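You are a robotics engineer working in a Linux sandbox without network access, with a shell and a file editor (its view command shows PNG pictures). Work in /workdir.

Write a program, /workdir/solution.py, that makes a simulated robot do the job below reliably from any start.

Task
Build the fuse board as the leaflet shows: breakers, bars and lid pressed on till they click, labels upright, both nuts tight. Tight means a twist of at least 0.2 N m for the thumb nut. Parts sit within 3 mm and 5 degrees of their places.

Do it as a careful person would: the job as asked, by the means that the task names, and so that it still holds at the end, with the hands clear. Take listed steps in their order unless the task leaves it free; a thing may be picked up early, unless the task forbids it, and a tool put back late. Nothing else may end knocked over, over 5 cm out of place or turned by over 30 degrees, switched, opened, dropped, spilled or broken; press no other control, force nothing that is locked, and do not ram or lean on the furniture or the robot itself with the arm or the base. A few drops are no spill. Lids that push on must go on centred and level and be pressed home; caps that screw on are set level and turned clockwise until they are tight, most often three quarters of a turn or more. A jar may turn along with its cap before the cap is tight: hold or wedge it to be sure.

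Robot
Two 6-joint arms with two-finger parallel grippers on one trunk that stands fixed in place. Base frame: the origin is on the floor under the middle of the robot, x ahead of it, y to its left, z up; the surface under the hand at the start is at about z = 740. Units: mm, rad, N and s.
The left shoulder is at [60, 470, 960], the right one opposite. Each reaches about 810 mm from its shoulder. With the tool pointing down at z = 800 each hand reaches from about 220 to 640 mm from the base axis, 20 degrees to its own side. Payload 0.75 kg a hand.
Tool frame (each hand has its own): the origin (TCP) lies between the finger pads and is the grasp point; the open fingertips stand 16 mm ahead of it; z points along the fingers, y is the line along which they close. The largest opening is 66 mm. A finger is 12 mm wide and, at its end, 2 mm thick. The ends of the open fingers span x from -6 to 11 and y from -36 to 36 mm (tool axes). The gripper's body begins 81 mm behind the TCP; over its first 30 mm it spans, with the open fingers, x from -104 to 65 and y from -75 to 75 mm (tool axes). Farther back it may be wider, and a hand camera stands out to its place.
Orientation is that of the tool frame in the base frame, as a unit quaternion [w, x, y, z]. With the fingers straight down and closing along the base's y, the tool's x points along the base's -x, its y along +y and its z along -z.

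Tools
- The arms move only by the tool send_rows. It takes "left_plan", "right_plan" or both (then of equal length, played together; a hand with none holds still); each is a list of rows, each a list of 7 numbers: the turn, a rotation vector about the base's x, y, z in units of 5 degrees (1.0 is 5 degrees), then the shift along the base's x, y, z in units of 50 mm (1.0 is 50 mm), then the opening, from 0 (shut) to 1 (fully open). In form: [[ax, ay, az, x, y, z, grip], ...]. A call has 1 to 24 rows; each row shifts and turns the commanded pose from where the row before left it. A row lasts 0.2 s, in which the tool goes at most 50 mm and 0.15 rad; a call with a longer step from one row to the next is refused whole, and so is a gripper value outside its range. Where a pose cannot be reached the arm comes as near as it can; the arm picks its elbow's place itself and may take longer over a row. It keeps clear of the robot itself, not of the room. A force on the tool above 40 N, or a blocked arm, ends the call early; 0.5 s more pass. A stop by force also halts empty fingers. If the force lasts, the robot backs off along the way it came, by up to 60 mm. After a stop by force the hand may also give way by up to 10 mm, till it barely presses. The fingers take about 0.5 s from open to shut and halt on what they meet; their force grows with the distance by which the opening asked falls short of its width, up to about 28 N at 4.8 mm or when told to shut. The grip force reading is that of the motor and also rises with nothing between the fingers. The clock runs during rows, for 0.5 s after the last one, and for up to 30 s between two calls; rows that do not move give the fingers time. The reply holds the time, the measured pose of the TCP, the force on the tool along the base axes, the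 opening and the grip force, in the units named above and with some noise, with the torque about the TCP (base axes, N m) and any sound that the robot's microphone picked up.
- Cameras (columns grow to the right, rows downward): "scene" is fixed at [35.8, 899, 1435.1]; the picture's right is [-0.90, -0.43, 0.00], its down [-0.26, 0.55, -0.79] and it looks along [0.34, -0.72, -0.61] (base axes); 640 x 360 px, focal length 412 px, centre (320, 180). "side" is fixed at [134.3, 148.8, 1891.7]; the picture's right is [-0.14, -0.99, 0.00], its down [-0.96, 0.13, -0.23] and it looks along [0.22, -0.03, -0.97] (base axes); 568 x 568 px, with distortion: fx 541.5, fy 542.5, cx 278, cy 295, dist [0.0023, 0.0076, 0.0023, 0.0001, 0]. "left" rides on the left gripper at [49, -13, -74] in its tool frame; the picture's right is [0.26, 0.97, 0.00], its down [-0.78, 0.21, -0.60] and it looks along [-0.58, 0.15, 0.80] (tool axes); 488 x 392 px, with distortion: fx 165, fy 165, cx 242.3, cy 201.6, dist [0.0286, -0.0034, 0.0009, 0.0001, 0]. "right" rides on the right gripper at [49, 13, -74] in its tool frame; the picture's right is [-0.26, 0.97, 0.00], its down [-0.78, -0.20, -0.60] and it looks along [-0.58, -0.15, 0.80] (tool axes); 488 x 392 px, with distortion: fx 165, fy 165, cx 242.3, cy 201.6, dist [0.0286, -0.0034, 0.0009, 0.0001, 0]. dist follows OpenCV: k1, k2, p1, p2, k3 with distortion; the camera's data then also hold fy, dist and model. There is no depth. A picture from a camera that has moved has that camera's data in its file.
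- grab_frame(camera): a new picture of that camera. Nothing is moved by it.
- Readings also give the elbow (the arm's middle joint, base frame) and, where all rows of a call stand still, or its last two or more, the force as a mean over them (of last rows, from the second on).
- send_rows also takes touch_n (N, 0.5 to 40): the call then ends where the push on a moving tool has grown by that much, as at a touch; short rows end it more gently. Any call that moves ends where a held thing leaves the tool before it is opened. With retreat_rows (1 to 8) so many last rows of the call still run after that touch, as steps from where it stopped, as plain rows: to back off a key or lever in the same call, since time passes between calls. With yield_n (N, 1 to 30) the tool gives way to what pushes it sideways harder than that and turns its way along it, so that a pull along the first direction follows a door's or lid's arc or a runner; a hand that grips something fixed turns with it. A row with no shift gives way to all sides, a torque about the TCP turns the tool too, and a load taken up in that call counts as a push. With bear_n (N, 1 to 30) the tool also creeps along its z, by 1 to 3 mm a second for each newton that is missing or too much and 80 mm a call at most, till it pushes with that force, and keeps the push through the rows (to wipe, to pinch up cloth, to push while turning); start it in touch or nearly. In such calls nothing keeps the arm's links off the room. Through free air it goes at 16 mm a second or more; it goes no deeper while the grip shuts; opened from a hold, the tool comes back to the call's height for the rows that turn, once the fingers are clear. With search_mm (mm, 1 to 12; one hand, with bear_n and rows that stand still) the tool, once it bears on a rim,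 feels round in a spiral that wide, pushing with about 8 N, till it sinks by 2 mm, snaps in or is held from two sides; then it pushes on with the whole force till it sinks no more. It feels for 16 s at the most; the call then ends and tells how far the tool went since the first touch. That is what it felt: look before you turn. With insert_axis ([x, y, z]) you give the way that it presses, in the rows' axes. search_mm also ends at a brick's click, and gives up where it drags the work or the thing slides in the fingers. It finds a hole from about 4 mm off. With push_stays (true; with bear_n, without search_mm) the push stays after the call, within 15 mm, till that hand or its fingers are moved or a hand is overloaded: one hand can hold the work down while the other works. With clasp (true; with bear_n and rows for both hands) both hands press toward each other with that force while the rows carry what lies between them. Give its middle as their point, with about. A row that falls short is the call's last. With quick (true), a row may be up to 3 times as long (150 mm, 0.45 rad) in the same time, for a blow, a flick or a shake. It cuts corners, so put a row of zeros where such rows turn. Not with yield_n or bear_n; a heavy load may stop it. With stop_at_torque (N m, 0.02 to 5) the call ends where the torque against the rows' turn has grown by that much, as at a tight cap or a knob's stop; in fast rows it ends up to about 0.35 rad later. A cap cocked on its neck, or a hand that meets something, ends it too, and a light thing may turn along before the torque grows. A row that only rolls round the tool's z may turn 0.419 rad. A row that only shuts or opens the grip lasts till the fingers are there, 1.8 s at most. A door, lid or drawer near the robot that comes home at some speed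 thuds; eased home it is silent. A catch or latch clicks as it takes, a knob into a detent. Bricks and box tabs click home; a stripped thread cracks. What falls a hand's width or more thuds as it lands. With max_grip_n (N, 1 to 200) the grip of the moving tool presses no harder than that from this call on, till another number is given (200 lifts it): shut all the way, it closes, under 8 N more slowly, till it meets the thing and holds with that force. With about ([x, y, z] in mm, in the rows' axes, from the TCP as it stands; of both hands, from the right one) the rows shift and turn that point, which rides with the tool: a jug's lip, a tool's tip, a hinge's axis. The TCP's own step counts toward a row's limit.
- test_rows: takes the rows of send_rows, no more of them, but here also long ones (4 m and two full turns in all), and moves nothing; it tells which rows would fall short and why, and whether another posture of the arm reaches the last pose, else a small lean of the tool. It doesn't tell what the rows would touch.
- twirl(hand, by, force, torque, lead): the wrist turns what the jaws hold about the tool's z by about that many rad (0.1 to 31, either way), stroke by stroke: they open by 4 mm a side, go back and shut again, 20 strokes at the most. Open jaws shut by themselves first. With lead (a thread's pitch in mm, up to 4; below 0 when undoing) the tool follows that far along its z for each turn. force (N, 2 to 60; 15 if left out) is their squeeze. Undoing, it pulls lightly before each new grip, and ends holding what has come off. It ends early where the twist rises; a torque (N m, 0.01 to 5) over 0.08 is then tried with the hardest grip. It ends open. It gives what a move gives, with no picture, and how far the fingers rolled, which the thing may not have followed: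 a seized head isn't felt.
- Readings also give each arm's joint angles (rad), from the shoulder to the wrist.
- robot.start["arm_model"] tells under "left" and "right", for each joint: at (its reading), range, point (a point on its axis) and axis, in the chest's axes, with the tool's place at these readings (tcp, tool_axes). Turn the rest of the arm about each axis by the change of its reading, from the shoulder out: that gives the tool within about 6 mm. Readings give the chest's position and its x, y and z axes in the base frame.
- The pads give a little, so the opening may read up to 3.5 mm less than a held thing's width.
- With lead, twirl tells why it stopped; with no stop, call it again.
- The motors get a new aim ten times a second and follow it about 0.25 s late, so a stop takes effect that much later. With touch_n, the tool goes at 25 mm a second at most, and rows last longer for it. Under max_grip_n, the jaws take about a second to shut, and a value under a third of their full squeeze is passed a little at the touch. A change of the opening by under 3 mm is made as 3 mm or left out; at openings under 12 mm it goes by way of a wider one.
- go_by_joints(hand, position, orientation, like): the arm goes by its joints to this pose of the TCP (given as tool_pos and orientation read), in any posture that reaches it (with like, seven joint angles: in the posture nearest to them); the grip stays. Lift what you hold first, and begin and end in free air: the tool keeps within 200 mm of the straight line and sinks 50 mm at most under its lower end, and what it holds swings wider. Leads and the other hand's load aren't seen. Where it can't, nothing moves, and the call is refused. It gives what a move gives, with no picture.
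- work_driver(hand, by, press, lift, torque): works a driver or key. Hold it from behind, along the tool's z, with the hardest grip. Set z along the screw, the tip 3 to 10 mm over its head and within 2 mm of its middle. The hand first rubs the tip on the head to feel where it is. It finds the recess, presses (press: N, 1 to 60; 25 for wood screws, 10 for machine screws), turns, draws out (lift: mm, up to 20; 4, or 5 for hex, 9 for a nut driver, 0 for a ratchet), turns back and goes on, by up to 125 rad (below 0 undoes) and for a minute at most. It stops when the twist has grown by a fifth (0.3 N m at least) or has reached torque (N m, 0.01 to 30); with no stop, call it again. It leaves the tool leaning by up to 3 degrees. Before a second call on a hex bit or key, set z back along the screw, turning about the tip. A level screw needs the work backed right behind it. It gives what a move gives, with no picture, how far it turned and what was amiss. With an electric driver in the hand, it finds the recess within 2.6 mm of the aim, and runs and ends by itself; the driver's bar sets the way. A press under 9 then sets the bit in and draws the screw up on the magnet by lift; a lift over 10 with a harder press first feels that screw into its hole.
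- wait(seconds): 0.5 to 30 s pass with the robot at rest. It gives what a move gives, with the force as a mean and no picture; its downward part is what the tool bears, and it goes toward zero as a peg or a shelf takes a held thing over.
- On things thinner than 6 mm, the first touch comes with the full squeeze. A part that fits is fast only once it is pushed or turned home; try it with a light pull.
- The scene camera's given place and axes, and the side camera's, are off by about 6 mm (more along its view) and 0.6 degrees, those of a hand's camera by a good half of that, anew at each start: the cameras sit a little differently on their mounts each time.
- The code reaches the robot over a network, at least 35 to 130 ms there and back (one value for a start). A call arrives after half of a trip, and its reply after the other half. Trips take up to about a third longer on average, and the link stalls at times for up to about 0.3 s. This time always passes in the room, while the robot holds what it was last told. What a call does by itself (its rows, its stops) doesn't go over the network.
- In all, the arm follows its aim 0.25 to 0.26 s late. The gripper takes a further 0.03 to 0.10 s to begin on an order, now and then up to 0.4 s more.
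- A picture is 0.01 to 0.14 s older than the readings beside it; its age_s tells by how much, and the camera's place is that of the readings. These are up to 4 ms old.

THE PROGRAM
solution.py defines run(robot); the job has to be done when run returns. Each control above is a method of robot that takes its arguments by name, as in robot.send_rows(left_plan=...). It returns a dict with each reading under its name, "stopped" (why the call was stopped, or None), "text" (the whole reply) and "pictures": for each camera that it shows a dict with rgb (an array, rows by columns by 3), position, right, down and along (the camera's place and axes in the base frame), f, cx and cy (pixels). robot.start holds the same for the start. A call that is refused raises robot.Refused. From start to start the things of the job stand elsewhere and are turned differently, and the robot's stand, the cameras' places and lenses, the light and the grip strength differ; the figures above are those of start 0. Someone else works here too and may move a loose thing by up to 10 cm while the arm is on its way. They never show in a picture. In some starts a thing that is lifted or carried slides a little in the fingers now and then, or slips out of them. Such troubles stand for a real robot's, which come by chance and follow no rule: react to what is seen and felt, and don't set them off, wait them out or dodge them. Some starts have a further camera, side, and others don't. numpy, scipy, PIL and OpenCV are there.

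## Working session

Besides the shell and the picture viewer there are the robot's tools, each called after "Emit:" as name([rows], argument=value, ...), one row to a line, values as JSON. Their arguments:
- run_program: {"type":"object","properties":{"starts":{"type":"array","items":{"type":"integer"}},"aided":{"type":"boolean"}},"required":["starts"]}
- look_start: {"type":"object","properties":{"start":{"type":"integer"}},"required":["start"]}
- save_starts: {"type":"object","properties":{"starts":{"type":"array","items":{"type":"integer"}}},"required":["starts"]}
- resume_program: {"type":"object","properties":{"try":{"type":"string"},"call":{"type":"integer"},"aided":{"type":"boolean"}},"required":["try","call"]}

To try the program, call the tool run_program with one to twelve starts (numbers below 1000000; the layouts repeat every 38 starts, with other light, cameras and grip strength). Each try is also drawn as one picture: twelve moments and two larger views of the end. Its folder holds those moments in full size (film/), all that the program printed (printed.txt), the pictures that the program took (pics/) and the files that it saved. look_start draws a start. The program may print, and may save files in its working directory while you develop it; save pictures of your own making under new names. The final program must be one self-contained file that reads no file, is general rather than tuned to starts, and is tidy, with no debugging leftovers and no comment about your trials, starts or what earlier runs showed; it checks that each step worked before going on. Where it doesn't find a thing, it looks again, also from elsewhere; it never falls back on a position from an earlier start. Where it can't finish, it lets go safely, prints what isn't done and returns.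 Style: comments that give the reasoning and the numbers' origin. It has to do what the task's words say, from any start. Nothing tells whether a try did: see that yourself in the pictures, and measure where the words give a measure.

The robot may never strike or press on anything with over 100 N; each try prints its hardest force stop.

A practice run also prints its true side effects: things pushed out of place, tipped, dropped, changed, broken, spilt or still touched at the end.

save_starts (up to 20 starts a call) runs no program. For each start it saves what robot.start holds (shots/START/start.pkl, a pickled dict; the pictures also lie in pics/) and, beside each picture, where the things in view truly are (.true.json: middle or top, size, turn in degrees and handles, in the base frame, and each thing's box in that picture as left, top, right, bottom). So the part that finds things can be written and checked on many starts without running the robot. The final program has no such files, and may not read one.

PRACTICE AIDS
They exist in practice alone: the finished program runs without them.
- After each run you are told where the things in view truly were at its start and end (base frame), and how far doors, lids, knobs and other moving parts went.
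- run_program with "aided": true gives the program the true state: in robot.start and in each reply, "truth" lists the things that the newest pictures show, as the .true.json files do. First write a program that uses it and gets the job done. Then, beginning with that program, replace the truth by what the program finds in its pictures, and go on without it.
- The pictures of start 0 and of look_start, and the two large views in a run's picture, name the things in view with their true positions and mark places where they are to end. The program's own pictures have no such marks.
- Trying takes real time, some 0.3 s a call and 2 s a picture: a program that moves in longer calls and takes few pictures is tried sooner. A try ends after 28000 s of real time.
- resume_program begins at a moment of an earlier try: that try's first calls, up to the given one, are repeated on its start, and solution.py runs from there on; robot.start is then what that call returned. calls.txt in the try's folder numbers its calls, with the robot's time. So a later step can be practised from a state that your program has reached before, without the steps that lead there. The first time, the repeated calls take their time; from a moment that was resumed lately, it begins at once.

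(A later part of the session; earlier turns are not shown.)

```bash
cd /workdir; cat src/70_job.py
```

```text
# ---------------------------------------------------------------- the job

# By kind, in mm over the seat: where it is lined up; for each rim on its way, where it can catch on it and below
# which it is past it; and where the fingers must have room to let it go. Then whether it clicks.
Fit = collections.namedtuple('Fit', 'over rims loose clicks')
FITS = {'grommet': Fit(45, [(23, 16)], 2, False), 'comb': Fit(42, [(8.3, 6)], 3, True),
        'sleeve': Fit(75, [(53, 49)], 2, False), 'cover': Fit(45, [(13, 6.5)], 2, False),
        'nut': Fit(35, [(10.6, 9.3)], 7, False), 'lid': Fit(36, [(5.1, 8)], 2, True),
        **{kind: Fit(34, [(8.8, 6.5)], 3, True) for kind in ('neutral', 'earth')},
        **{kind: Fit(85, [(33.3, 28), (7.4, 7.4)], 2, True) for kind in MODULES}}
# A module passes its first rim this far aside, clear of its neighbour and of the comb's trough.
MODULE_ASIDE = np.array([2, -3, 0])
# Breakers click at about 20 N, the bars and the comb at 25 N; the robot stops by itself at 40 N.
PUSHES = 12, 20, 27, 33, 39
# Shut on nothing, the jaws read less than this; the thinnest hold is 7 mm.
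EMPTY = 3
# Twice the twist that the task asks for, since the arm feels it only to some tenths.
TWIST = 0.4
NUT_TURNS = 6.5
# The places on the mat at which the first pictures are aimed, then those for a further search.
SURVEY = ([('right', x, y) for x, y in ((0, -400), (-200, -400), (-200, -180), (-40, -200))]
          + [('left', x, y) for x, y in ((-70, 60), (-200, 70), (-200, 330), (0, 330))])
BEAT = np.array([(x, y, 0) for x in (-220, -70, 80) for y in (-400, -250, -90, 70, 230, 390)], float)


def way_out(T):
    """As near to straight up as the open fingers can go without brushing what is between them."""
    return unit(Z - T[:3, 1] * T[2, 1])


class Job:
    def __init__(self, robot):
        self.robot, self.scene = robot, Scene(robot.start)
        self.belief, self.housing = self.scene.belief, self.scene.housing
        self.arms = {name: Arm(robot, self.scene, name) for name in self.scene.hands}
        self.parked, self.in_hand, self.sky = set(), None, None

    @property
    def clicked(self):
        """Whether a click was heard since this step began."""
        return any(arm.clicks for arm in self.arms.values())

    # ------------------------------------------------------------ moving about

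    def park(self, arm):
        if arm.name not in self.parked:
            arm.travel(self.scene.base.T @ pose(DOWN, (300, -450 * arm.tool.side, 1030)), self.sky, OPEN)
            self.parked.add(arm.name)

    def use(self, name):
        """An arm to work with, once the other is out of its way."""
        self.park(self.arms['left' if name == 'right' else 'right'])
        self.parked.discard(name)
        return self.arms[name]

    # ------------------------------------------------------------ looking

    def view_from(self, point, sight, charge, name=None):
        """Takes a hand, the named one if it can, to where a point lies at sight in its frame. Returns its arm."""
        planner = Planner(self.scene)
        wanted = [other == name if name else other not in self.parked for other in planner.names]
        name, T = planner.pointing(point, sight, OPEN, 0, charge - np.c_[wanted] * (20 if name else 2))
        arm = self.use(name)
        arm.travel(T, self.sky, OPEN)
        return arm

    def view_of(self, point, heading, name=None):
        """A view from 180 mm above, with the camera facing about that way."""
        return self.view_from(point, Z * 180, 3 * ATTITUDES[:, :2, 0] @ (np.cos(heading), np.sin(heading)), name)

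    def view_aslant(self, point, name):
        """A close view between the open fingers, about 50 degrees off the vertical."""
        sight = np.array([-35, 0, 55])
        return self.view_from(point, sight, 25 * np.abs(ATTITUDES[:, 2] @ unit(sight) + 0.65), name)

    def survey(self):
        scene, shots, evidence = self.scene, [], []
        for name, arm in self.arms.items():
            scene.see(arm.hand, self.robot.start['pictures'][name])
            arm.sync()
        self.sky = Room(scene.hazards + [Thing('clutter', np.eye(4))])
        for name, x, y in SURVEY:
            arm = self.view_of(np.array([x, y, 0]), 0, name)
            picture = self.robot.grab_frame(camera=arm.name)['pictures'][arm.name]
            scene.see(arm.hand, picture)
            shots.append((arm.hand, arm.tool.q, picture))
        # The first pictures are fitted once more with all that the later ones taught about the arms.
        for hand, q, picture in shots:
            hand.tool.q = q
            view = scene.see(hand, picture).view
            view.freeze()
            evidence.append(Evidence(view))
        for arm in self.arms.values():
            arm.note(arm.reply)
        Search(scene, evidence).find(scene.parts)
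        self.seek(scene.parts, np.array([80, -330, 0]), 3, evidence)

    def seek(self, parts, near, views, evidence=()):
        """Looks for lost parts from ever new places, beginning near a point."""
        evidence, near = list(evidence), near * (1, 1, 0)
        places = [near, near] + 2 * list(BEAT[np.argsort(norm(BEAT - near, axis=1))])
        for k, point in enumerate(places[:views]):
            if all(part.local is not None for part in parts):
                return
            try:
                view = self.view_of(point, 2.4 * k + dice.normal(0, 0.3)).look().view
            except Trouble:
                continue
            view.freeze()
            evidence.append(Evidence(view))
            if len(evidence) > 1:
                Search(self.scene, evidence[-4:], fallen=True).find(parts)

    def search(self, view, unknown):
        """A search in one view for some parts, with all other things in their places."""
        search = Search(self.scene, [Evidence(view)], fallen=True)
        search.explain([thing for thing in self.scene.things if thing not in unknown])
        return search

    def look(self, arm):
        """Takes a picture. Parts that are lost, or have gone from their places, are sought in it."""
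        edges = arm.look()
        doubtful = [part for part in self.scene.loose if part is not self.in_hand
                    and edges.agreement(part)[1] < 0.25 * edges.agreement(part)[0] - 5]
        if doubtful or self.scene.lost:
            search = self.search(edges.view, doubtful)
            for part in doubtful:
                if search.judge(part)[0] < -CLEAR_GAIN:
                    part.lose()
            search.find(self.scene.lost, (0.55,))
        return edges

    def confirm(self, part, edges, *guesses):
        """Tells whether a picture shows a part about where it is thought to be, or at one of some other poses.
        If not, the part is sought in all of the picture."""
        search, T = self.search(edges.view, [part]), part.T
        if is_there(part, edges.agreement(part), 0.5) and search.judge(part)[0] > 0 and (search.likeliest(part) == T).all():
            return True
        part.lose()
        if any(search.judge(Thing(part.kind, guess))[0] > 0 and search.take(part, guess, 0.45) for guess in (T, *guesses)):
            return True
        search.find([part])
        return False

    def check_hold(self, arm):
        """Looks how the part now lies in the fingers. That it has slid far is believed only if it fits clearly better."""
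        part, belief = arm.hand.held, self.belief
        if arm.hand.opening < EMPTY:
            raise Trouble(f'the {part.kind} is no longer in the hand')
        belief.loosen(part, spreads((0.7, 0.2, 0.7), (0.6, 1.2, 0.6)), PADS)
        edges = self.look(arm)
        (shown, matched), before = edges.agreement(part), belief.memory()
        if matched < 0.6 * shown:
            belief.loosen(part, spreads((5, 1.5, 5), (3, 9, 3)), PADS)
            belief.seek(edges.view, self.scene.things, [part], 0.8)
            shown, again = belief.fit([edges.view], self.scene.things, [part])[0].agreement(part)
            if again < max(1.5 * matched + 5, 0.45 * shown):
                belief.recall(before)

    def touched(self, arm):
        """A push bends the arm in ways that its readings don't tell. The mat can slide, and the housing on it."""
        self.belief.loosen(arm.tool, np.repeat([0, 0.003], 6))
        self.belief.loosen(self.scene.base, spreads((0.4, 0.4, 0), (0, 0, 0.04)))
        self.belief.loosen(self.housing, spreads((0.3, 0.3, 0), (0, 0, 0.1)))

    # ------------------------------------------------------------ picking and placing

    def pick(self, leg):
        arm, part = self.use(leg.hand), leg.part
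        part.local = leg.start
        T = part.T @ leg.grasp
        arm.travel(arm.above(T, Planner(self.scene, part).room, HOVER, way_out(T)), self.sky, OPEN)
        self.belief.loosen(part, spreads((2, 2, 0), (0, 0, 3)))
        if (not self.confirm(part, self.look(arm))
                or (np.abs(gap(T, part.T @ leg.grasp)) > spreads(10, 12)).any()):
            raise Trouble(f'the {part.kind} is not where it was')
        T, room = part.T @ leg.grasp, Planner(self.scene, part).room
        leeway = room.leeway(T[None], np.array([min(leg.width + PLAY, OPEN)]))[0]
        # The spare room is shared between the fingers' insides and outsides.
        opening = min(leg.width + PLAY + (0, 2, 4, 7, 10)[leeway], OPEN)
        height = (arm.tool.T - T)[:3, 3] @ way_out(T)
        arm.line(shifted(T, way_out(T) * 0.75 * height), speed=10, grip=opening / OPEN)
        arm.line(T, speed=10)
        if norm(gap(arm.tool.T, T)[:3]) > 2:
            arm.line(T, speed=10)
        blocked = norm(gap(arm.tool.T, T)[:3]) > 4.5
        if not blocked:
            arm.jaws(0)
        # The pads give by up to 3.5 mm.
        if blocked or not -5 < arm.hand.opening - leg.width < 3:
            arm.jaws(opening)
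            arm.line(arm.above(arm.tool.T, room, HOVER, way_out(T)))
            raise Trouble(f'the fingers missed the {part.kind}')
        # The jaws bring the part to their middle and square to the pads; along them it stays as it lay.
        planned, axis = leg.grasp @ pose(p=PADS), leg.grasp[:3, 1]
        shift, turn = gap(planned, inv(part.T) @ arm.tool.T @ pose(p=PADS)).reshape(2, 3)
        part.local = pose(p=PADS) @ inv(nudged(planned, np.r_[shift - axis * (axis @ shift), axis * (axis @ turn)]))
        part.parent, arm.hand.held = arm.tool, part
        self.belief.admit(part, spreads((0.8, 0.4, 0.8), (0.6, 1, 0.6)), PADS)
        return arm, room

    def release(self, arm, room, spare):
        part = arm.hand.held
        with contextlib.suppress(Stop):
            arm.press(arm.tool.T, 0, rows=2, rest=0)
        part.local, part.parent, arm.hand.held = part.T, self.scene.bench, None
        self.belief.admit(part, spreads(1.5, 3))
        arm.jaws(arm.hand.opening + spare)
        arm.line(arm.above(arm.tool.T, room, HOVER, way_out(arm.tool.T)), speed=16)

    def put(self, arm, spot, room):
        part = arm.hand.held
        arm.travel(arm.above(spot @ inv(part.local), room, 25), self.sky)
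        self.check_hold(arm)
        if Planner(self.scene, part).room.headroom(place(spot, part.shape.skin), 0, 0) < -3:
            raise Trouble(f'the place for the {part.kind} is taken')
        arm.line(*shifted(spot, np.outer((15, -1.5), Z)) @ inv(part.local), speed=9, touch=True)
        if part.middle[2] - place(spot, part.shape.middle)[2] > 5:
            raise Trouble(f'something is under the {part.kind}')
        self.release(arm, room, PLAY + 4)
        part.local = room.settle(part.shape, SET_DOWN.get(part.kind, UPRIGHT), part.T[None])[0]
        self.belief.admit(part, RESTING)

    def recover(self):
        """Frees the hands: a part that has fallen counts as lost, one that is still held is put down.
        If it has turned in the fingers, they may have room only when it is let go a little above the mat."""
        for h, arm in enumerate(self.arms.values()):
            for height in (0, 0, 4, 8, 12):
                part = arm.hand.held
                if part is None or self.clicked:
                    break
                with contextlib.suppress(Trouble):
                    arm.jaws(0)
                    if arm.hand.opening < EMPTY:
                        part.lose()
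                        arm.hand.held = None
                        break
                    planner, so_far = Planner(self.scene, part), np.where(np.arange(2) == h, 0, np.inf)[:, None]
                    grasp, width = inv(part.local)[None], np.array([arm.hand.opening])
                    self.put(arm, planner.any_spot(grasp, width, so_far, part.middle, height)[2], planner.room)
            self.let_go(arm)

    def let_go(self, arm):
        """Lowers a part that could not be put down properly onto whatever is under it, and opens the hand."""
        part = arm.hand.held
        if part:
            room = Planner(self.scene, part).room
            height = room.headroom(place(part.T, part.shape.skin), 0, 0)
            with contextlib.suppress(Trouble):
                arm.line(shifted(arm.tool.T, -Z * max(height, 0)), speed=9, touch=True)
            with contextlib.suppress(Trouble):
                self.release(arm, room, PLAY + 2)

    def make_room(self, part, seat):
        """Moves a loose part that keeps the fingers from this one or from its seat, or else just the nearest."""
        planner, fit = Planner(self.scene, part), FITS[part.kind]
        seats = shifted(seat.T, Z * fit.loose) @ ways_round(part.kind)
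        poses, rise = (planner.starts(), HOVER) if planner.can_hold(seats, fit.over) else (seats, fit.over)
        point, freeing = place(poses[0], part.shape.middle), []
        others = sorted((other for other in self.scene.loose if other is not part),
                        key=lambda other: other.shape.outside(place(inv(other.T), point)[None])[0])[:5]
        for other in others:
            T, other.local = other.local, None
            freeing += [other] * int(Planner(self.scene, part).can_hold(poses, rise))
            other.local = T
        for other in freeing + others * (poses is not seats):
            with contextlib.suppress(Trouble):
                leg = Planner(self.scene, other).leg_aside(point)
                break
        else:
            raise Trouble(f'no hand can bring the {part.kind} to its seat')
        self.in_hand = leg.part
        try:
            arm, room = self.pick(leg)
            self.put(arm, leg.goal, room)
        finally:
            self.in_hand = part

    # ------------------------------------------------------------ seating

    def push(self, arm, T):
        """Presses down at T, ever harder, till it clicks or the hand has slid past it."""
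        self.touched(arm)
        for force in PUSHES:
            height = (arm.tool.T - T)[2, 3]
            if self.clicked or height < -4 or arm.load > 33:
                break
            arm.press(shifted(T, Z * height), force)

    def insert(self, arm, seat, room):
        """Brings the held part into its seat, rim by rim, and lets it go."""
        part = arm.hand.held
        fit, module = FITS[part.kind], part.kind in MODULES

        def off():
            return (part.T - seat.T)[:3, 3]

        def at(height, shift=0):
            # To turn the wrist for an error that moves no corner by 0.6 mm would do more harm than good.
            near = norm(gap(part.T, seat.T)[3:]) * part.shape.radius < 0.6
            return pose((part if near else seat).T[:3, :3], seat.T[:3, 3] + Z * height + shift) @ inv(part.local)

        def check():
            self.check_hold(arm)
            T, body = at(fit.loose), RADII > 10
            if not arm.reaches(T) or room.headroom(place(T, balls_at(arm.hand.opening)[body]), RADII[body] - 3, 0) < 0:
                raise Trouble(f'the {part.kind} has turned in the fingers')

        def dip(start, entry, shift):
            arm.line(start, at(entry + 10, shift), speed=12)
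            check()
            arm.line(at(entry + 5, shift), speed=4)
            if norm((off() - shift)[:2]) > 1.1:
                arm.line(at(entry + 3, shift), speed=4)
            arm.line(at(entry + 1, shift), at(max(entry - 10, 2 if module else -1), shift), speed=4, touch=True)

        def sink():
            """The rest of the way from below the last rim. Tells whether the part may be let go."""
            if off()[2] > 9 and not module:
                arm.line(at(off()[2] - 4), at(-1), speed=6, touch=True)
            # The comb is held off its middle, so it is pressed in later. Nor is a module pressed on out of place:
            # it would click anywhere along the rail.
            if module and not -1.5 < off()[1] < 2.5:
                return False
            if fit.clicks and part.kind != 'comb' and off()[2] < 10:
                self.push(arm, at(0))
            elif off()[2] > 2:
                arm.press(shifted(at(0), Z * off()[2]), 5)
            if part.shape.radius > 25 and not self.clicked:
                # With one end caught, a long part turns in the fingers, which then go down as if it were in.
                self.touched(arm)
                check()
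            return off()[2] < fit.loose + 3 and norm(gap(part.T, seat.T)[3:5]) * part.shape.radius < 2.5

        # The arm is too soft to slide a part about on a rim, so one that catches is lifted and tried again.
        rims, aim, misses = [], np.zeros(3), 0
        while not self.clicked:
            if misses > 13:
                raise Trouble(f'the {part.kind} does not go into its seat')
            try:
                if rims:
                    start = shifted(arm.tool.T, Z * max(rims[0][0] + 8 - off()[2], 1))
                else:
                    arm.travel(at(fit.over, 1.5 * MODULE_ASIDE * module), self.sky)
                    check()
                    rims, start = list(fit.rims), at(fit.over - 6, MODULE_ASIDE * module)
                (entry, inside), shift = rims[0], aim + MODULE_ASIDE * (len(rims) > 1)
                dip(start, entry, shift)
                # Heights are known only to a millimetre or two, so the bound gives a little with every miss.
                if off()[2] < inside + 0.2 * misses:
                    if len(rims) > 1:
                        rims, aim = rims[1:], np.zeros(3)
                        continue
                    if sink():
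                        break
                # A caught part slides a little. The next try starts half that way back, and further out on a spiral.
                spiral = spin(2, 2.4 * misses) @ X * 0.45 * np.sqrt(misses + 1)
                aim, misses = spiral + np.clip(shift - off(), -3, 3) * (0.5, 0.5, 0), misses + 1
            except Stop:
                rims, misses = [], misses + 5
            self.touched(arm)
        self.release(arm, room, PLAY + 1)

    def thumb(self, part):
        """Presses a part that lies in its seat with the shut fingertips. Returns the arm that did it."""
        top = (4, 0, NOSE_TOP) if part.kind in MODULES else (0, 0, 2 * part.shape.middle[2])
        planner = Planner(self.scene)
        name, T = planner.pointing(place(part.T, top) + Z * 5, FINGERTIP, 0, 30, 0)
        arm, grasp = self.use(name), inv(part.T) @ shifted(T, -Z * 5)
        arm.travel(arm.above(T, planner.room, 20), self.sky, 0)
        self.look(arm)
        with contextlib.suppress(Stop):
            arm.line(shifted(part.T @ grasp, Z * 12), part.T @ grasp, speed=7, touch=True)
            self.push(arm, shifted(part.T @ grasp, -Z * 5))
            arm.press(arm.tool.T, 0, rows=2, rest=0)
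        arm.line(arm.above(arm.tool.T, planner.room, HOVER), speed=16)
        self.belief.loosen(part, spreads((0.5, 0.5, 3), 2))
        return arm

    def misfit(self, part, seat):
        """How far a part is from its seat: across and upward in mm, and in degrees."""
        shift = part.middle - place(seat.T, part.shape.middle)
        if part.kind in ROUND:
            return norm(shift[:2]), shift[2], np.arccos(min(abs(part.T[2, 2]), 1)) / DEG
        return norm(shift[:2]), shift[2], min(norm(gap(T, part.T)[3:]) for T in seat.T @ ways_round(part.kind)) / DEG

    def lies_in(self, arm, part, seat):
        """Looks whether a part that was let go is over its seat and below the rim."""
        self.confirm(part, self.look(arm), seat.T)
        if part.local is None:
            raise Trouble(f'the {part.kind} is not to be seen at its seat')
        if part.kind != 'nut' and self.misfit(part, seat)[1] > 1:
            # A picture from above tells little of heights.
            self.belief.loosen(part, spreads((0, 0, 1.5), 0))
            self.look(self.view_aslant(part.middle, arm.name))
        across, up, turn = self.misfit(part, seat)
        return across < 4 and turn < 8 and up < max(FITS[part.kind].rims[-1][1] + 1, FITS[part.kind].loose + 4)

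    def screw(self, nut, seat):
        """Turns a nut down in bouts of about two turns, with a look before each. Tells whether it is tight."""
        planner, stops = Planner(self.scene, nut), 0
        name, poses = planner.strokes(seat.T)
        arm, poses = self.use(name), inv(seat.T) @ poses

        def stroke():
            return shifted(seat.T @ poses, Z * self.misfit(nut, seat)[1])

        # It is tight when the twist has stopped the hand twice, the second time at once.
        while stops < 2 and nut.turns < NUT_TURNS + 3:
            arm.travel(arm.above(stroke()[0], planner.room, 25), self.sky, NUT_OPENING)
            self.touched(arm)
            self.belief.loosen(nut, spreads((0, 0, 0.7), 0))
            self.look(arm)
            arm.line(shifted(stroke()[0], Z * 15), stroke()[0], speed=12)
            try:
                for k in range(int(np.ceil(2 * 360 / 5 / len(poses)))):
                    if k:
                        arm.jaws(NUT_OPENING)
                        arm.follow(arm.tool.joints(stroke()[::-1]), 48, rest=0)
                    arm.jaws(0)
                    if abs(arm.hand.opening - 25) > 3:
                        raise Trouble('the fingers missed the nut')
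                    through = arm.twist(stroke(), TWIST)
                    turned = norm(arm.tool.joints(stroke()) - arm.tool.q, axis=1).argmin() * 5 / 360
                    # The thread's pitch is 1 mm.
                    nut.local = shifted(nut.local, -Z * np.clip(self.misfit(nut, seat)[1], 0, turned))
                    nut.turns += turned
                    stops = 0 if through else 1 if turned > 0.1 else stops + 1
                    if stops:
                        break
            finally:
                arm.jaws(NUT_OPENING)
                arm.line(shifted(arm.tool.T, Z * 28), speed=14)
        if stops > 1 and nut.turns > NUT_TURNS - 1:
            return True
        # The count and the twist disagree. A nut that is down although it still turns has slipped in the pads.
        self.belief.loosen(nut, spreads((0, 0, 4), 0))
        self.look(self.view_aslant(nut.middle, name))
        up = self.misfit(nut, seat)[1]
        if up > 5 and not stops:
            nut.local, nut.parent, nut.turns = nut.T, self.scene.bench, None
            self.belief.admit(nut, spreads(2, 3))
        return up < 2.5

    def finish(self, arm, part, seat):
        """Checks a part that was let go at its seat, and does what is left to do. Tells whether it is home."""
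        if self.clicked or not self.lies_in(arm, part, seat):
            return self.clicked
        across, up, turn = self.misfit(part, seat)
        if FITS[part.kind].clicks:
            arm = self.thumb(part)
            if not self.clicked:
                self.lies_in(arm, part, seat)
            return self.clicked
        if part.kind == 'nut':
            # From now on it is only turned: to pull at it would lift the housing.
            part.local, part.parent, part.turns = shifted(seat.local, Z * up), self.housing, 0
            self.belief.admit(part, spreads((0.3, 0.3, 1), 0.5))
            return self.screw(part, seat)
        if part.kind == 'grommet' and 1.8 < up < 5:
            # Only its underside has a groove, 3 mm deep. So it stands on its head.
            part.local = part.T @ overturned('grommet')
        return up <= (1.8 if part.kind == 'grommet' else 2.5) and turn < 5

    # ------------------------------------------------------------ the steps

    def plan(self, parts, seat):
        fit = FITS[parts[0].kind]
        for skews in SKEWS:
            leg = min((Planner(self.scene, part).first_leg(shifted(seat.T, Z * fit.loose), fit.over, skews)
                       for part in parts), key=lambda leg: leg.cost)
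            if np.isfinite(leg.cost):
                break
        return leg

    def candidates(self, kind):
        """The part that was begun with, or else all of its kind that aren't built in; sought if none is known."""
        parts = [self.in_hand] if self.in_hand else [p for p in self.scene.parts if p.kind == kind and p.seat is None]
        if all(part.local is None for part in parts):
            self.seek(parts[:1], np.zeros(3) if parts[0].last is None else parts[0].last, 2 + 2 * len(BEAT))
        return [part for part in parts if part.local is not None]

    def advance(self, parts, seat):
        """Takes one of some like parts one leg further. Tells whether it is then home."""
        if parts[0].turns is not None:
            return self.screw(parts[0], seat)
        leg = self.plan(parts, seat)
        if not np.isfinite(leg.cost):
            self.make_room(leg.part, seat)
            return False
        part = self.in_hand = leg.part
        # Unless this leg works, another grasp is liked better next time.
        part.failed.append((leg.hand, leg.grasp))
        arm, room = self.pick(leg)
        if not leg.last:
            self.put(arm, leg.goal, room)
            part.failed.pop()
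            return False
        seat = Frame(min(seat.local @ ways_round(part.kind), key=lambda T: norm(gap(T, leg.goal)[3:])), self.housing)
        self.insert(arm, seat, room)
        return self.finish(arm, part, seat)

    def mount(self, kind, seat):
        """One step of the leaflet. Tells whether it is done."""
        self.in_hand = None
        for arm in self.arms.values():
            arm.clicks = 0
        for _ in range(16):
            parts = self.candidates(kind)
            if not parts:
                print(f'No {kind} is to be seen.')
                break
            try:
                home = self.advance(parts, seat)
            except Trouble as trouble:
                print(f'{kind}: {trouble}')
                self.recover()
                home = self.clicked
            if home:
                part = self.in_hand
                part.local, part.parent, part.seat = seat.local, self.housing, seat
                self.belief.admit(part, spreads((0.5, 1, 0.5), 0.5))
                return True
        return False

    def build(self):
        left = list(SEATS)
        try:
            self.survey()
            while left and self.mount(left[0][0], Frame(left[0][1], self.housing)):
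                left.pop(0)
        except Trouble as trouble:
            print(trouble)
        for arm in self.arms.values():
            self.let_go(arm)
            with contextlib.suppress(Trouble):
                self.park(arm)
        print('Not done: ' + ', '.join(kind for kind, _ in left) if left else 'The fuse board is built.')


def run(robot):
    Job(robot).build()
```

```bash
cd /workdir; cat src/20_shape.py src/25_parts.py src/35_belief.py
```

```text
# ---------------------------------------------------------------- shapes

# Colours (RGB) of faces that look up, in a picture whose colour cast has been taken out.
PAINT = {
    'none': (120, 120, 120), 'mat': (77, 107, 93), 'wood': (175, 145, 108), 'white': (205, 206, 208),
    'black': (42, 42, 41), 'red': (188, 60, 55), 'yellow': (235, 210, 68), 'orange': (208, 124, 58),
    'blue': (68, 108, 190), 'green': (72, 155, 92), 'grey': (140, 147, 157), 'copper': (180, 115, 66),
    'brass': (170, 136, 42), 'steel': (160, 162, 165), 'smoke': (81, 94, 84), 'hole': (14, 14, 14),
    'mirror': (130, 130, 60),
}
COLOUR = {name: k for k, name in enumerate(PAINT)}
RGB = np.array(list(PAINT.values()), np.float32)
MOST_FACES = 14


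def box(xs, ys, zs, colour, solid=True):
    """A box by its spans; a lone number is a width about zero. What isn't solid is only print on a face."""
    spans = [(-s / 2, s / 2) if np.isscalar(s) else s for s in (xs, ys, zs)]
    return np.array(list(itertools.product(*spans)), float), colour, solid


def rod(a, b, across, span, colour, axis=2, solid=True):
    """A cylinder along an axis as a prism of 12 sides, whose flats and corners miss the circle alike."""
    angle = np.arange(12) * np.pi / 6
    ring = np.c_[np.cos(angle), np.sin(angle)] * across / 2 * 1.017 + (a, b)
    return np.vstack([np.insert(ring, axis, end, 1) for end in span]), colour, solid


class Shape:
    """A union of convex pieces, with points along its edges, which are what is sought in pictures."""

    def __init__(self, pieces, step=2.5):
        self.corners = [corners for corners, _, _ in pieces]
        self.colour = np.array([COLOUR[colour] for _, colour, _ in pieces])
        self.solid = np.array([solid for _, _, solid in pieces])
        self.step = step
        self.faces = [self.faces_of(corners) for corners in self.corners]
        self.count = np.array([len(faces) for faces in self.faces])
        self.planes = np.array([np.resize(faces, (MOST_FACES, 4)) for faces in self.faces], np.float32)
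        spans = [np.c_[corners.min(0), corners.max(0)] for corners in self.corners]
        self.boxes = np.array([list(itertools.product(*span)) for span in spans])
        everything = np.vstack([c for c, solid in zip(self.corners, self.solid) if solid])
        self.hull = everything[ConvexHull(everything).vertices]
        self.middle = (everything.min(0) + everything.max(0)) / 2
        self.radius = norm(self.hull - self.middle, axis=1).max()
        self.sample_edges()
        self.sample_faces()
        self.skin = np.vstack([self.hull, self.points[::max(1, len(self.points) // 90)]])

    @staticmethod
    def faces_of(corners):
        planes = ConvexHull(corners).equations
        return planes[np.unique(planes.round(4) + 0.0, axis=0, return_index=True)[1]]

    def heights(self, points):
        """How far each point lies outside each piece, by its nearest face; below zero it is inside."""
        flat = self.planes.reshape(-1, 4)
        return (points @ flat[:, :3].T + flat[:, 3]).reshape(-1, *self.planes.shape[:2]).max(2)

    def outside(self, points):
        """How far each point is from the shape, at least."""
        return self.heights(points)[:, self.solid].min(1)

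    def colour_at(self, points):
        """Colour of the last piece that holds each point, or -1."""
        inside = self.heights(points) < 0
        last = inside.shape[1] - 1 - inside[:, ::-1].argmax(1)
        return np.where(inside.any(1), self.colour[last], -1)

    def sample_edges(self):
        rows, first = [], 0
        for corners, faces in zip(self.corners, self.faces):
            touching = np.abs(corners @ faces[:, :3].T + faces[:, 3]) < 1e-3
            for f, g in itertools.combinations(range(len(faces)), 2):
                ends = np.flatnonzero(touching[:, f] & touching[:, g])
                if len(ends) == 2:
                    length = norm(corners[ends[0]] - corners[ends[1]])
                    n = int(length / self.step + 0.8) if length < 1 else max(1, round(length / self.step))
                    rows += [(*(ends + first), (k + .5) / n, length / n, *faces[f, :3], *faces[g, :3])
                             for k in range(n)]
            first += len(corners)
        rows = np.array(rows)
        corners = np.vstack(self.corners)
        a, b = corners[rows[:, 0].astype(int)], corners[rows[:, 1].astype(int)]
        points, n1, n2 = a + (b - a) * rows[:, 2:3], rows[:, 4:7], rows[:, 7:10]
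        # The four quarters round an edge tell a true edge from a buried one or a seam in a plain face.
        own, one, two, out = (self.colour_at(points + 0.03 * (s * n1 + t * n2))
                              for s, t in ((-1, -1), (1, -1), (-1, 1), (1, 1)))
        buried = (one >= 0) & (two >= 0) & (out >= 0)
        seam = (out < 0) & (((one == own) & (two < 0)) | ((two == own) & (one < 0)))
        smooth = dot(n1, n2) > 0.8
        keep = ~buried & (~seam | smooth)
        keep &= np.isin(np.arange(len(rows)), np.unique(points.round(2), axis=0, return_index=True)[1])
        self.recipe = rows[keep, :3]
        self.points, self.along, self.lengths = points[keep], unit(b - a)[keep], rows[keep, 3]
        self.n1, self.n2, self.smooth = n1[keep], n2[keep], smooth[keep]
        self.hollow = (out >= 0)[keep]

    def sample_faces(self, wanted=170):
        """Spots on the outside, each with its normal, its colour and the area that it stands for."""
        hulls = [ConvexHull(corners) for corners in self.corners]
        triangles = np.vstack([hull.points[hull.simplices] for hull in hulls])
        normals = np.vstack([hull.equations[:, :3] for hull in hulls])
        areas = norm(np.cross(triangles[:, 1] - triangles[:, 0], triangles[:, 2] - triangles[:, 0]), axis=1) / 2
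        # Small pieces, which tell a part's way round, get more than their share of spots.
        share = np.sqrt(areas) / np.sqrt(areas).sum()
        chosen = np.searchsorted(np.cumsum(share), (np.arange(wanted) + 0.5) / wanted)
        spots = np.einsum('kj,kji->ki', dice.dirichlet((2, 2, 2), wanted), triangles[chosen])
        outside = self.colour_at(spots + 0.05 * normals[chosen]) < 0
        chosen, self.spots = chosen[outside], spots[outside]
        self.facing, self.areas = normals[chosen], (areas / share / wanted)[chosen]
        self.tints = self.colour_at(self.spots - 0.01 * self.facing)


# ---------------------------------------------------------------- the things of the job
# All places are given in the housing's frame: its origin is in the middle of the housing's underside, on the
# mat; x points away from the robot, y to its left. A part's own frame is that of its seat, with the origin in
# the middle of its underside. The sizes (mm) were measured by fitting these shapes to hand camera pictures.

FLOOR, WALL_TOP, SILL, BOSS_TOP, STUD_TOP = 4, 28, 8, 20, 73
STUDS, NOTCHES, SOCKETS = (122, -122), (70, 0, -70), (48, -48)
NOTCH_X, SOCKET_X, TROUGH_X, TROUGH_FLOOR = -85.3, 63.7, -50.4, 29
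MAT = (-232, 106.6), (-404, 463), (-8, 0)
TABLE = (-271, 420), (-566, 640), (-38, -8)
NOSE_TOP, COVER_TOP, FIN_X, NUT_HEIGHT = 67.3, 34.4, 54.8, 16


def both(span):
    return span, (-span[1], -span[0])


def fence(xs, ys, zs, thick, colour):
    """Four walls whose outsides span xs and ys."""
    return [box((xs[0], xs[0] + thick), ys, zs, colour), box((xs[1] - thick, xs[1]), ys, zs, colour),
            box(xs, (ys[0], ys[0] + thick), zs, colour), box(xs, (ys[1] - thick, ys[1]), zs, colour)]


def housing_pieces():
    front, ends = (-87, -83.7), [140] + [y + side for y in NOTCHES for side in (11.6, -11.6)] + [-140]
    trough = (TROUGH_X - 8.6, TROUGH_X + 8.6), (-85.7, 85.7)
    pieces = [box(174, 280, (0, FLOOR), 'white'), box((83.7, 87), 280, (0, WALL_TOP), 'white'),
              box(front, 280, (0, SILL), 'white'), box(35.6, 180.8, (FLOOR, 11.4), 'steel'),
              box(*trough, (FLOOR, TROUGH_FLOOR), 'white'), *fence(*trough, (TROUGH_FLOOR, 37.3), 2.5, 'white')]
    pieces += [box(front, ends[k:k + 2], (0, WALL_TOP), 'white') for k in (0, 2, 4, 6)]
    pieces += [box(174, ys, (0, WALL_TOP), 'white') for ys in both((136.7, 140))]
    pieces += [box(39.2, ys, (FLOOR, 21.2), 'black') for ys in both((90.4, 97.6))]
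    for y in STUDS:
        pieces += [rod(0, y, 18, (FLOOR, BOSS_TOP), 'white'), rod(0, y, 6, (BOSS_TOP, STUD_TOP), 'white')]
    for y, colour in zip(SOCKETS, ('blue', 'green')):
        pieces += fence((SOCKET_X - 10, SOCKET_X + 10), (y - 31, y + 31), (FLOOR, 12.8), 2, colour)
    return pieces


def module_pieces(slots, colour):
    """A module for the rail, whose slots are 18 mm apart. Its label is on the far side, its lever on the near."""
    width = 18 * slots - 1.5
    pieces = [box(80.7, width, (7.4, 47.3), 'white'), box(44.2, width, (47.3, NOSE_TOP), colour)]
    pieces += [box(xs, width, (0, 7.4), 'white') for xs in both((18.3, 40.35))]
    if colour != 'grey':
        pieces += [box((-13.4, -6.4), width - 4, (NOSE_TOP, 75.7), 'black'),
                   box((7.9, 18.3), width - 0.3, (NOSE_TOP, NOSE_TOP + 0.1), 'white', solid=False)]
    return pieces


def bar_pieces(colour):
    return ([box(14, 55.3, (0, 26.8), colour), box(8.6, 53, (26.8, 33.4), 'brass')]
            + [rod(0, 10.3 * k, 5.9, (34.2, 34.3), 'white', solid=False) for k in range(-2, 3)])


def cover_pieces():
    plate = (COVER_TOP - 2.5, COVER_TOP)
    pieces = [box(174, ys, plate, 'white') for ys in both((90.3, 139.8))]
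    pieces += [box(xs, 279.6, plate, 'white') for xs in both((23.3, 87))]
    pieces += fence((-87, 87), (-139.8, 139.8), (0, COVER_TOP), 3, 'white')
    pieces += fence((-25.8, 25.8), (-92.8, 92.8), (COVER_TOP, 39.5), 2.5, 'white')
    pieces += [box(xs, 61.7, (COVER_TOP, 47.6), 'white') for xs in both((FIN_X - 4.2, FIN_X + 4.2))]
    return pieces + [rod(0, y, 7.4, (COVER_TOP - 1, COVER_TOP + 0.1), 'hole', solid=False) for y in STUDS]


def comb_pieces():
    copper = (22.6, 23.8)
    return ([box(9.8, 163, (0, 22.6), 'white'), box(8, 161, copper, 'copper')]
            + [box((4, 21.1), (y - 3.6, y + 3.6), copper, 'copper') for y in range(-63, 64, 18)])


def leaflet_pieces():
    """Room, in steps, for an A3 card that leans back by 30 degrees; the origin is in the middle of its foot."""
    return [box((10 * k, 200), 480, (0, 17 * (k + 1)), 'white') for k in range(15)]


def finger_pieces(side):
    """A finger in the tool's frame, with y counted from its pad."""
    def slab(*levels):
        return np.array([(x, side * y, z) for xs, ys, z in levels for x in xs for y in ys], float), 'black', True
    waist = (-20.7, 17.8), (5, 23.1), -35
    return ([slab(((-2.35, 7.55), (0, 1.4), 15.75), waist)],
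            [slab(waist, ((-28.5, 18), (6.5, 24), -57)), box(41, (7 * side, 24.5 * side), (-85, -56), 'black'),
             rod(17, -48, 22, (3.5 * side, 25.5 * side), 'black', axis=1)])


MODULES = {'main': (2, 'red'), 'trip': (2, 'yellow'), 'orange': (1, 'orange'), 'blue': (1, 'blue'),
           'green': (1, 'green'), 'blank': (1, 'grey')}
SHAPES = {
    'housing': Shape(housing_pieces(), 3.5), 'leaflet': Shape(leaflet_pieces(), 100),
    'mat': Shape([box(*MAT, 'mat')], 8), 'table': Shape([box(*TABLE, 'wood')], 10),
    **{kind: Shape(module_pieces(*sort), 2) for kind, sort in MODULES.items()},
    'neutral': Shape(bar_pieces('blue'), 2), 'earth': Shape(bar_pieces('green'), 2),
    'grommet': Shape([box(xs, 28.5, (0, 22.4), 'black') for xs in both((2.4, 6.3))]
                     + [box(4.8, 22, (3, 22.4), 'black')], 1.5),
    'sleeve': Shape([rod(0, 0, 15.8, (0, 39.8), 'black'), rod(0, 0, 9.3, (-0.1, 39.9), 'hole', solid=False)], 1.5),
    'nut': Shape([rod(0, 0, 25.3, (0, NUT_HEIGHT), 'mirror'),
                  rod(0, 0, 25.1, (-0.1, NUT_HEIGHT + 0.1), 'brass', solid=False),
                  rod(0, 0, 5.6, (-0.2, NUT_HEIGHT + 0.2), 'hole', solid=False)], 1.5),
    'comb': Shape(comb_pieces(), 2.5), 'cover': Shape(cover_pieces(), 4),
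    'lid': Shape([box(57.3, 191.2, (0, 24), 'smoke')], 4),
    # The robot keeps its hands some 25 mm off its trunk, whose top is at z = 833.
    'trunk': Shape([box((-300, 208), 1240, (0, 862), 'black')], 200),
    'clutter': Shape([box(1000, 1500, (0, 90), 'black')], 200),
    'palm': Shape([box(46, 150, (-111, -81), 'black')], 20),
    **{('blade', side): Shape(finger_pieces(side)[0], 2) for side in (1, -1)},
    **{('knuckle', side): Shape(finger_pieces(side)[1], 20) for side in (1, -1)},
}


def slot(first, slots=1):
    """The seat of a module on the rail, whose slots are counted from the left."""
    return pose(p=(0, 81 - 18 * (first - 1) - 9 * (slots - 1), FLOOR))


# The leaflet's steps in their order: each part with its seat.
SEATS = [*[('grommet', pose(p=(NOTCH_X, y, SILL - 3))) for y in NOTCHES],
         *[(kind, pose(p=(SOCKET_X, y, FLOOR))) for kind, y in zip(('neutral', 'earth'), SOCKETS)],
         ('main', slot(1, 2)), ('trip', slot(3, 2)), ('orange', slot(5)), ('blue', slot(6)), ('blue', slot(7)),
         ('green', slot(8)), ('green', slot(9)), ('blank', slot(10)), ('comb', pose(p=(TROUGH_X, 0, TROUGH_FLOOR))),
         *[('sleeve', pose(p=(0, y, BOSS_TOP))) for y in STUDS], ('cover', pose(p=(0, 0, WALL_TOP))),
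         *[('nut', pose(p=(0, y, WALL_TOP + COVER_TOP))) for y in STUDS], ('lid', pose(p=(0, 0, WALL_TOP + COVER_TOP)))]
# ---------------------------------------------------------------- what is known, and how well

class Belief:
    """A Kalman filter over the corrections of frames. The frames hold the means; this holds their covariance."""

    def __init__(self):
        self.slots, self.P, self.moved = {}, np.zeros((0, 0)), np.zeros(0)

    def admit(self, frame, spread, pivot=None):
        """Takes a frame in, or forgets all that was known of it, and leaves it uncertain by spread."""
        if frame not in self.slots:
            self.slots[frame] = slice(len(self.P), len(self.P) + len(spread))
            self.P, self.moved = np.pad(self.P, (0, len(spread))), np.pad(self.moved, (0, len(spread)))
        slot = self.slots[frame]
        self.P[slot], self.P[:, slot] = 0, 0
        self.loosen(frame, spread, pivot)

    def loosen(self, frame, spread, pivot=None):
        """Adds to a frame's doubt. It may have turned about its origin, or about a pivot in its parent's frame."""
        slot, root = self.slots[frame], np.diag(spread)
        if pivot is not None:
            root[:3, 3:] = np.cross(root[3:, 3:], frame.local[:3, 3] - pivot).T
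        self.P[slot, slot] += root @ root.T

    def fade(self, frame, kept, spread):
        """Keeps only a share of what is known of each of a frame's numbers; the rest is drawn anew."""
        slot = self.slots[frame]
        self.P[slot] *= kept[:, None]
        self.P[:, slot] *= kept
        self.loosen(frame, spread * np.sqrt(1 - kept ** 2))

    def memory(self):
        return self.P.copy(), {frame: frame.mean for frame in self.slots}

    def recall(self, memory):
        self.P, self.moved[:] = memory[0].copy(), 0
        for frame, mean in memory[1].items():
            frame.mean = mean

    def twists(self, frame):
        """How each unknown moves a frame, through its own pose or those of its parents."""
        J = np.zeros((6, len(self.P)))
        while frame is not None:
            if frame in self.slots:
                J[:, self.slots[frame]] = frame.twists()
            frame = frame.parent
        return J

    def doubt(self, frame, other, point):
        """The standard deviation in mm of a point on one frame, seen from another."""
        J = self.twists(frame) - self.twists(other)
        J = J[:3] + np.cross(J[3:].T, point).T
        return np.sqrt(np.trace(J @ self.P @ J.T))

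    def apply(self, step):
        for frame, slot in self.slots.items():
            if frame.local is not None:
                frame.correct(step[slot])
        self.moved += step

    def lead(self, frame, other, T):
        """Starts the next fit with frame at pose T relative to other, by the likeliest corrections."""
        for _ in range(3):
            J, p = self.twists(frame) - self.twists(other), frame.T[:3, 3]
            J[:3] += np.cross(J[3:].T, p).T
            slack = np.diag(spreads(0.3, 0.1) ** 2)
            self.apply(self.P @ J.T @ np.linalg.solve(J @ self.P @ J.T + slack, gap(frame.T, other.T @ T)))

    def seek(self, view, things, sought, step, tries=1500):
        """A coarse search for things that move as one, over all the poses that their doubt allows."""
        edges, frame = Edges(view, things, sought), sought[0]
        if edges.sure.sum() < 25:
            return 0
        J, back = self.twists(frame) - self.twists(view.camera), inv(view.T)
        J[:3] += np.cross(J[3:].T, view.T[:3, 3]).T
        J = np.kron(np.eye(2), back[:3, :3]) @ J
        root = np.linalg.cholesky(J @ self.P @ J.T + 1e-10 * np.eye(6))
        leaders, width = np.zeros((1, 6)), np.median(self.widths(edges, 60))
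        for k in range(6):
            parents = leaders[np.arange(tries // 3 if k else tries) % len(leaders)]
            draws = np.vstack([leaders, parents + step * dice.normal(size=parents.shape)])
            moves = pose(rot(draws @ root[3:].T), draws @ root[:3].T)
            marks = edges.contrast(moves, np.clip(width * step / 5, 1.2, 7)) - 0.003 * dot(draws, draws)
            leaders, step = draws[np.argsort(-marks)[:24 >> k // 2]], step * (0.55 if k else 0.35)
        self.lead(frame, view.camera, moves[marks.argmax()] @ back @ frame.T)
        return marks.max()

    def fit(self, views, things, sought, widest=10.0, rounds=3):
        """Corrects all frames till the edges of the sought things lie on those in the views. Returns the edges."""
        eye, H = np.eye(len(self.P)), np.zeros_like(self.P)
        for k in range(rounds):
            if k in (0, rounds - 1):
                edges = [Edges(view, things, sought) for view in views]
            # The search is as wide as a point's place is in doubt, and narrows to 1.7 px in the last round.
            widths = [1.7 * (self.widths(e, widest) / 1.7) ** (1 - k / (rounds - 1)) for e in edges]
            for e, width in zip(edges, widths):
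                e.match(width)
            for _ in range(3):
                H, b = np.zeros_like(self.P), np.zeros(len(self.P))
                for e, width in zip(edges, widths):
                    self.gather(e, width, H, b)
                self.apply(np.linalg.solve(eye + self.P @ H, self.P @ (b + H @ self.moved)) - self.moved)
        self.P = np.linalg.solve(eye + self.P @ H, self.P)
        self.P = (self.P + self.P.T) / 2
        self.moved[:] = 0
        return edges

    def widths(self, edges, widest):
        edges.target = edges.aim()[1]
        J, camera = edges.errors()[1], self.twists(edges.view.camera)
        variance = np.zeros(len(J))
        for index in np.unique(edges.who):
            D, mine = self.twists(edges.cast[index]) - camera, edges.who == index
            variance[mine] = dot(J[mine] @ (D @ self.P @ D.T), J[mine])
        return np.clip(2 * np.sqrt(variance + 0.6), 1.7, widest)

    def gather(self, edges, width, H, b):
        """Adds one picture's share to the normal equations, thing by thing."""
        (error, J), camera = edges.errors(), self.twists(edges.view.camera)
        # Neighbouring points err alike, so each counts as if good to 0.7 px; far matches count ever less.
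        weight = edges.weight / 0.7 ** 2 / (1 + (error / (0.5 * width)) ** 2) ** 2
        for index in np.unique(edges.who):
            thing, mine = edges.cast[index], edges.who == index
            D = self.twists(thing) - camera
            info, push = J[mine].T @ (J[mine] * weight[mine, None]), -J[mine].T @ (weight * error)[mine]
            # Light and the shapes' faults bias a thing's edges as a whole, by about 0.15 mm.
            bias = np.diag([0.15] * 3 + [0.15 / thing.shape.radius] * 3)
            bias[:3, 3:] = np.cross(thing.middle, bias[3:, 3:]).T
            damp = np.linalg.inv(np.eye(6) + info @ bias @ bias.T)
            H += D.T @ (damp @ info) @ D
            b += D.T @ (damp @ push)
```

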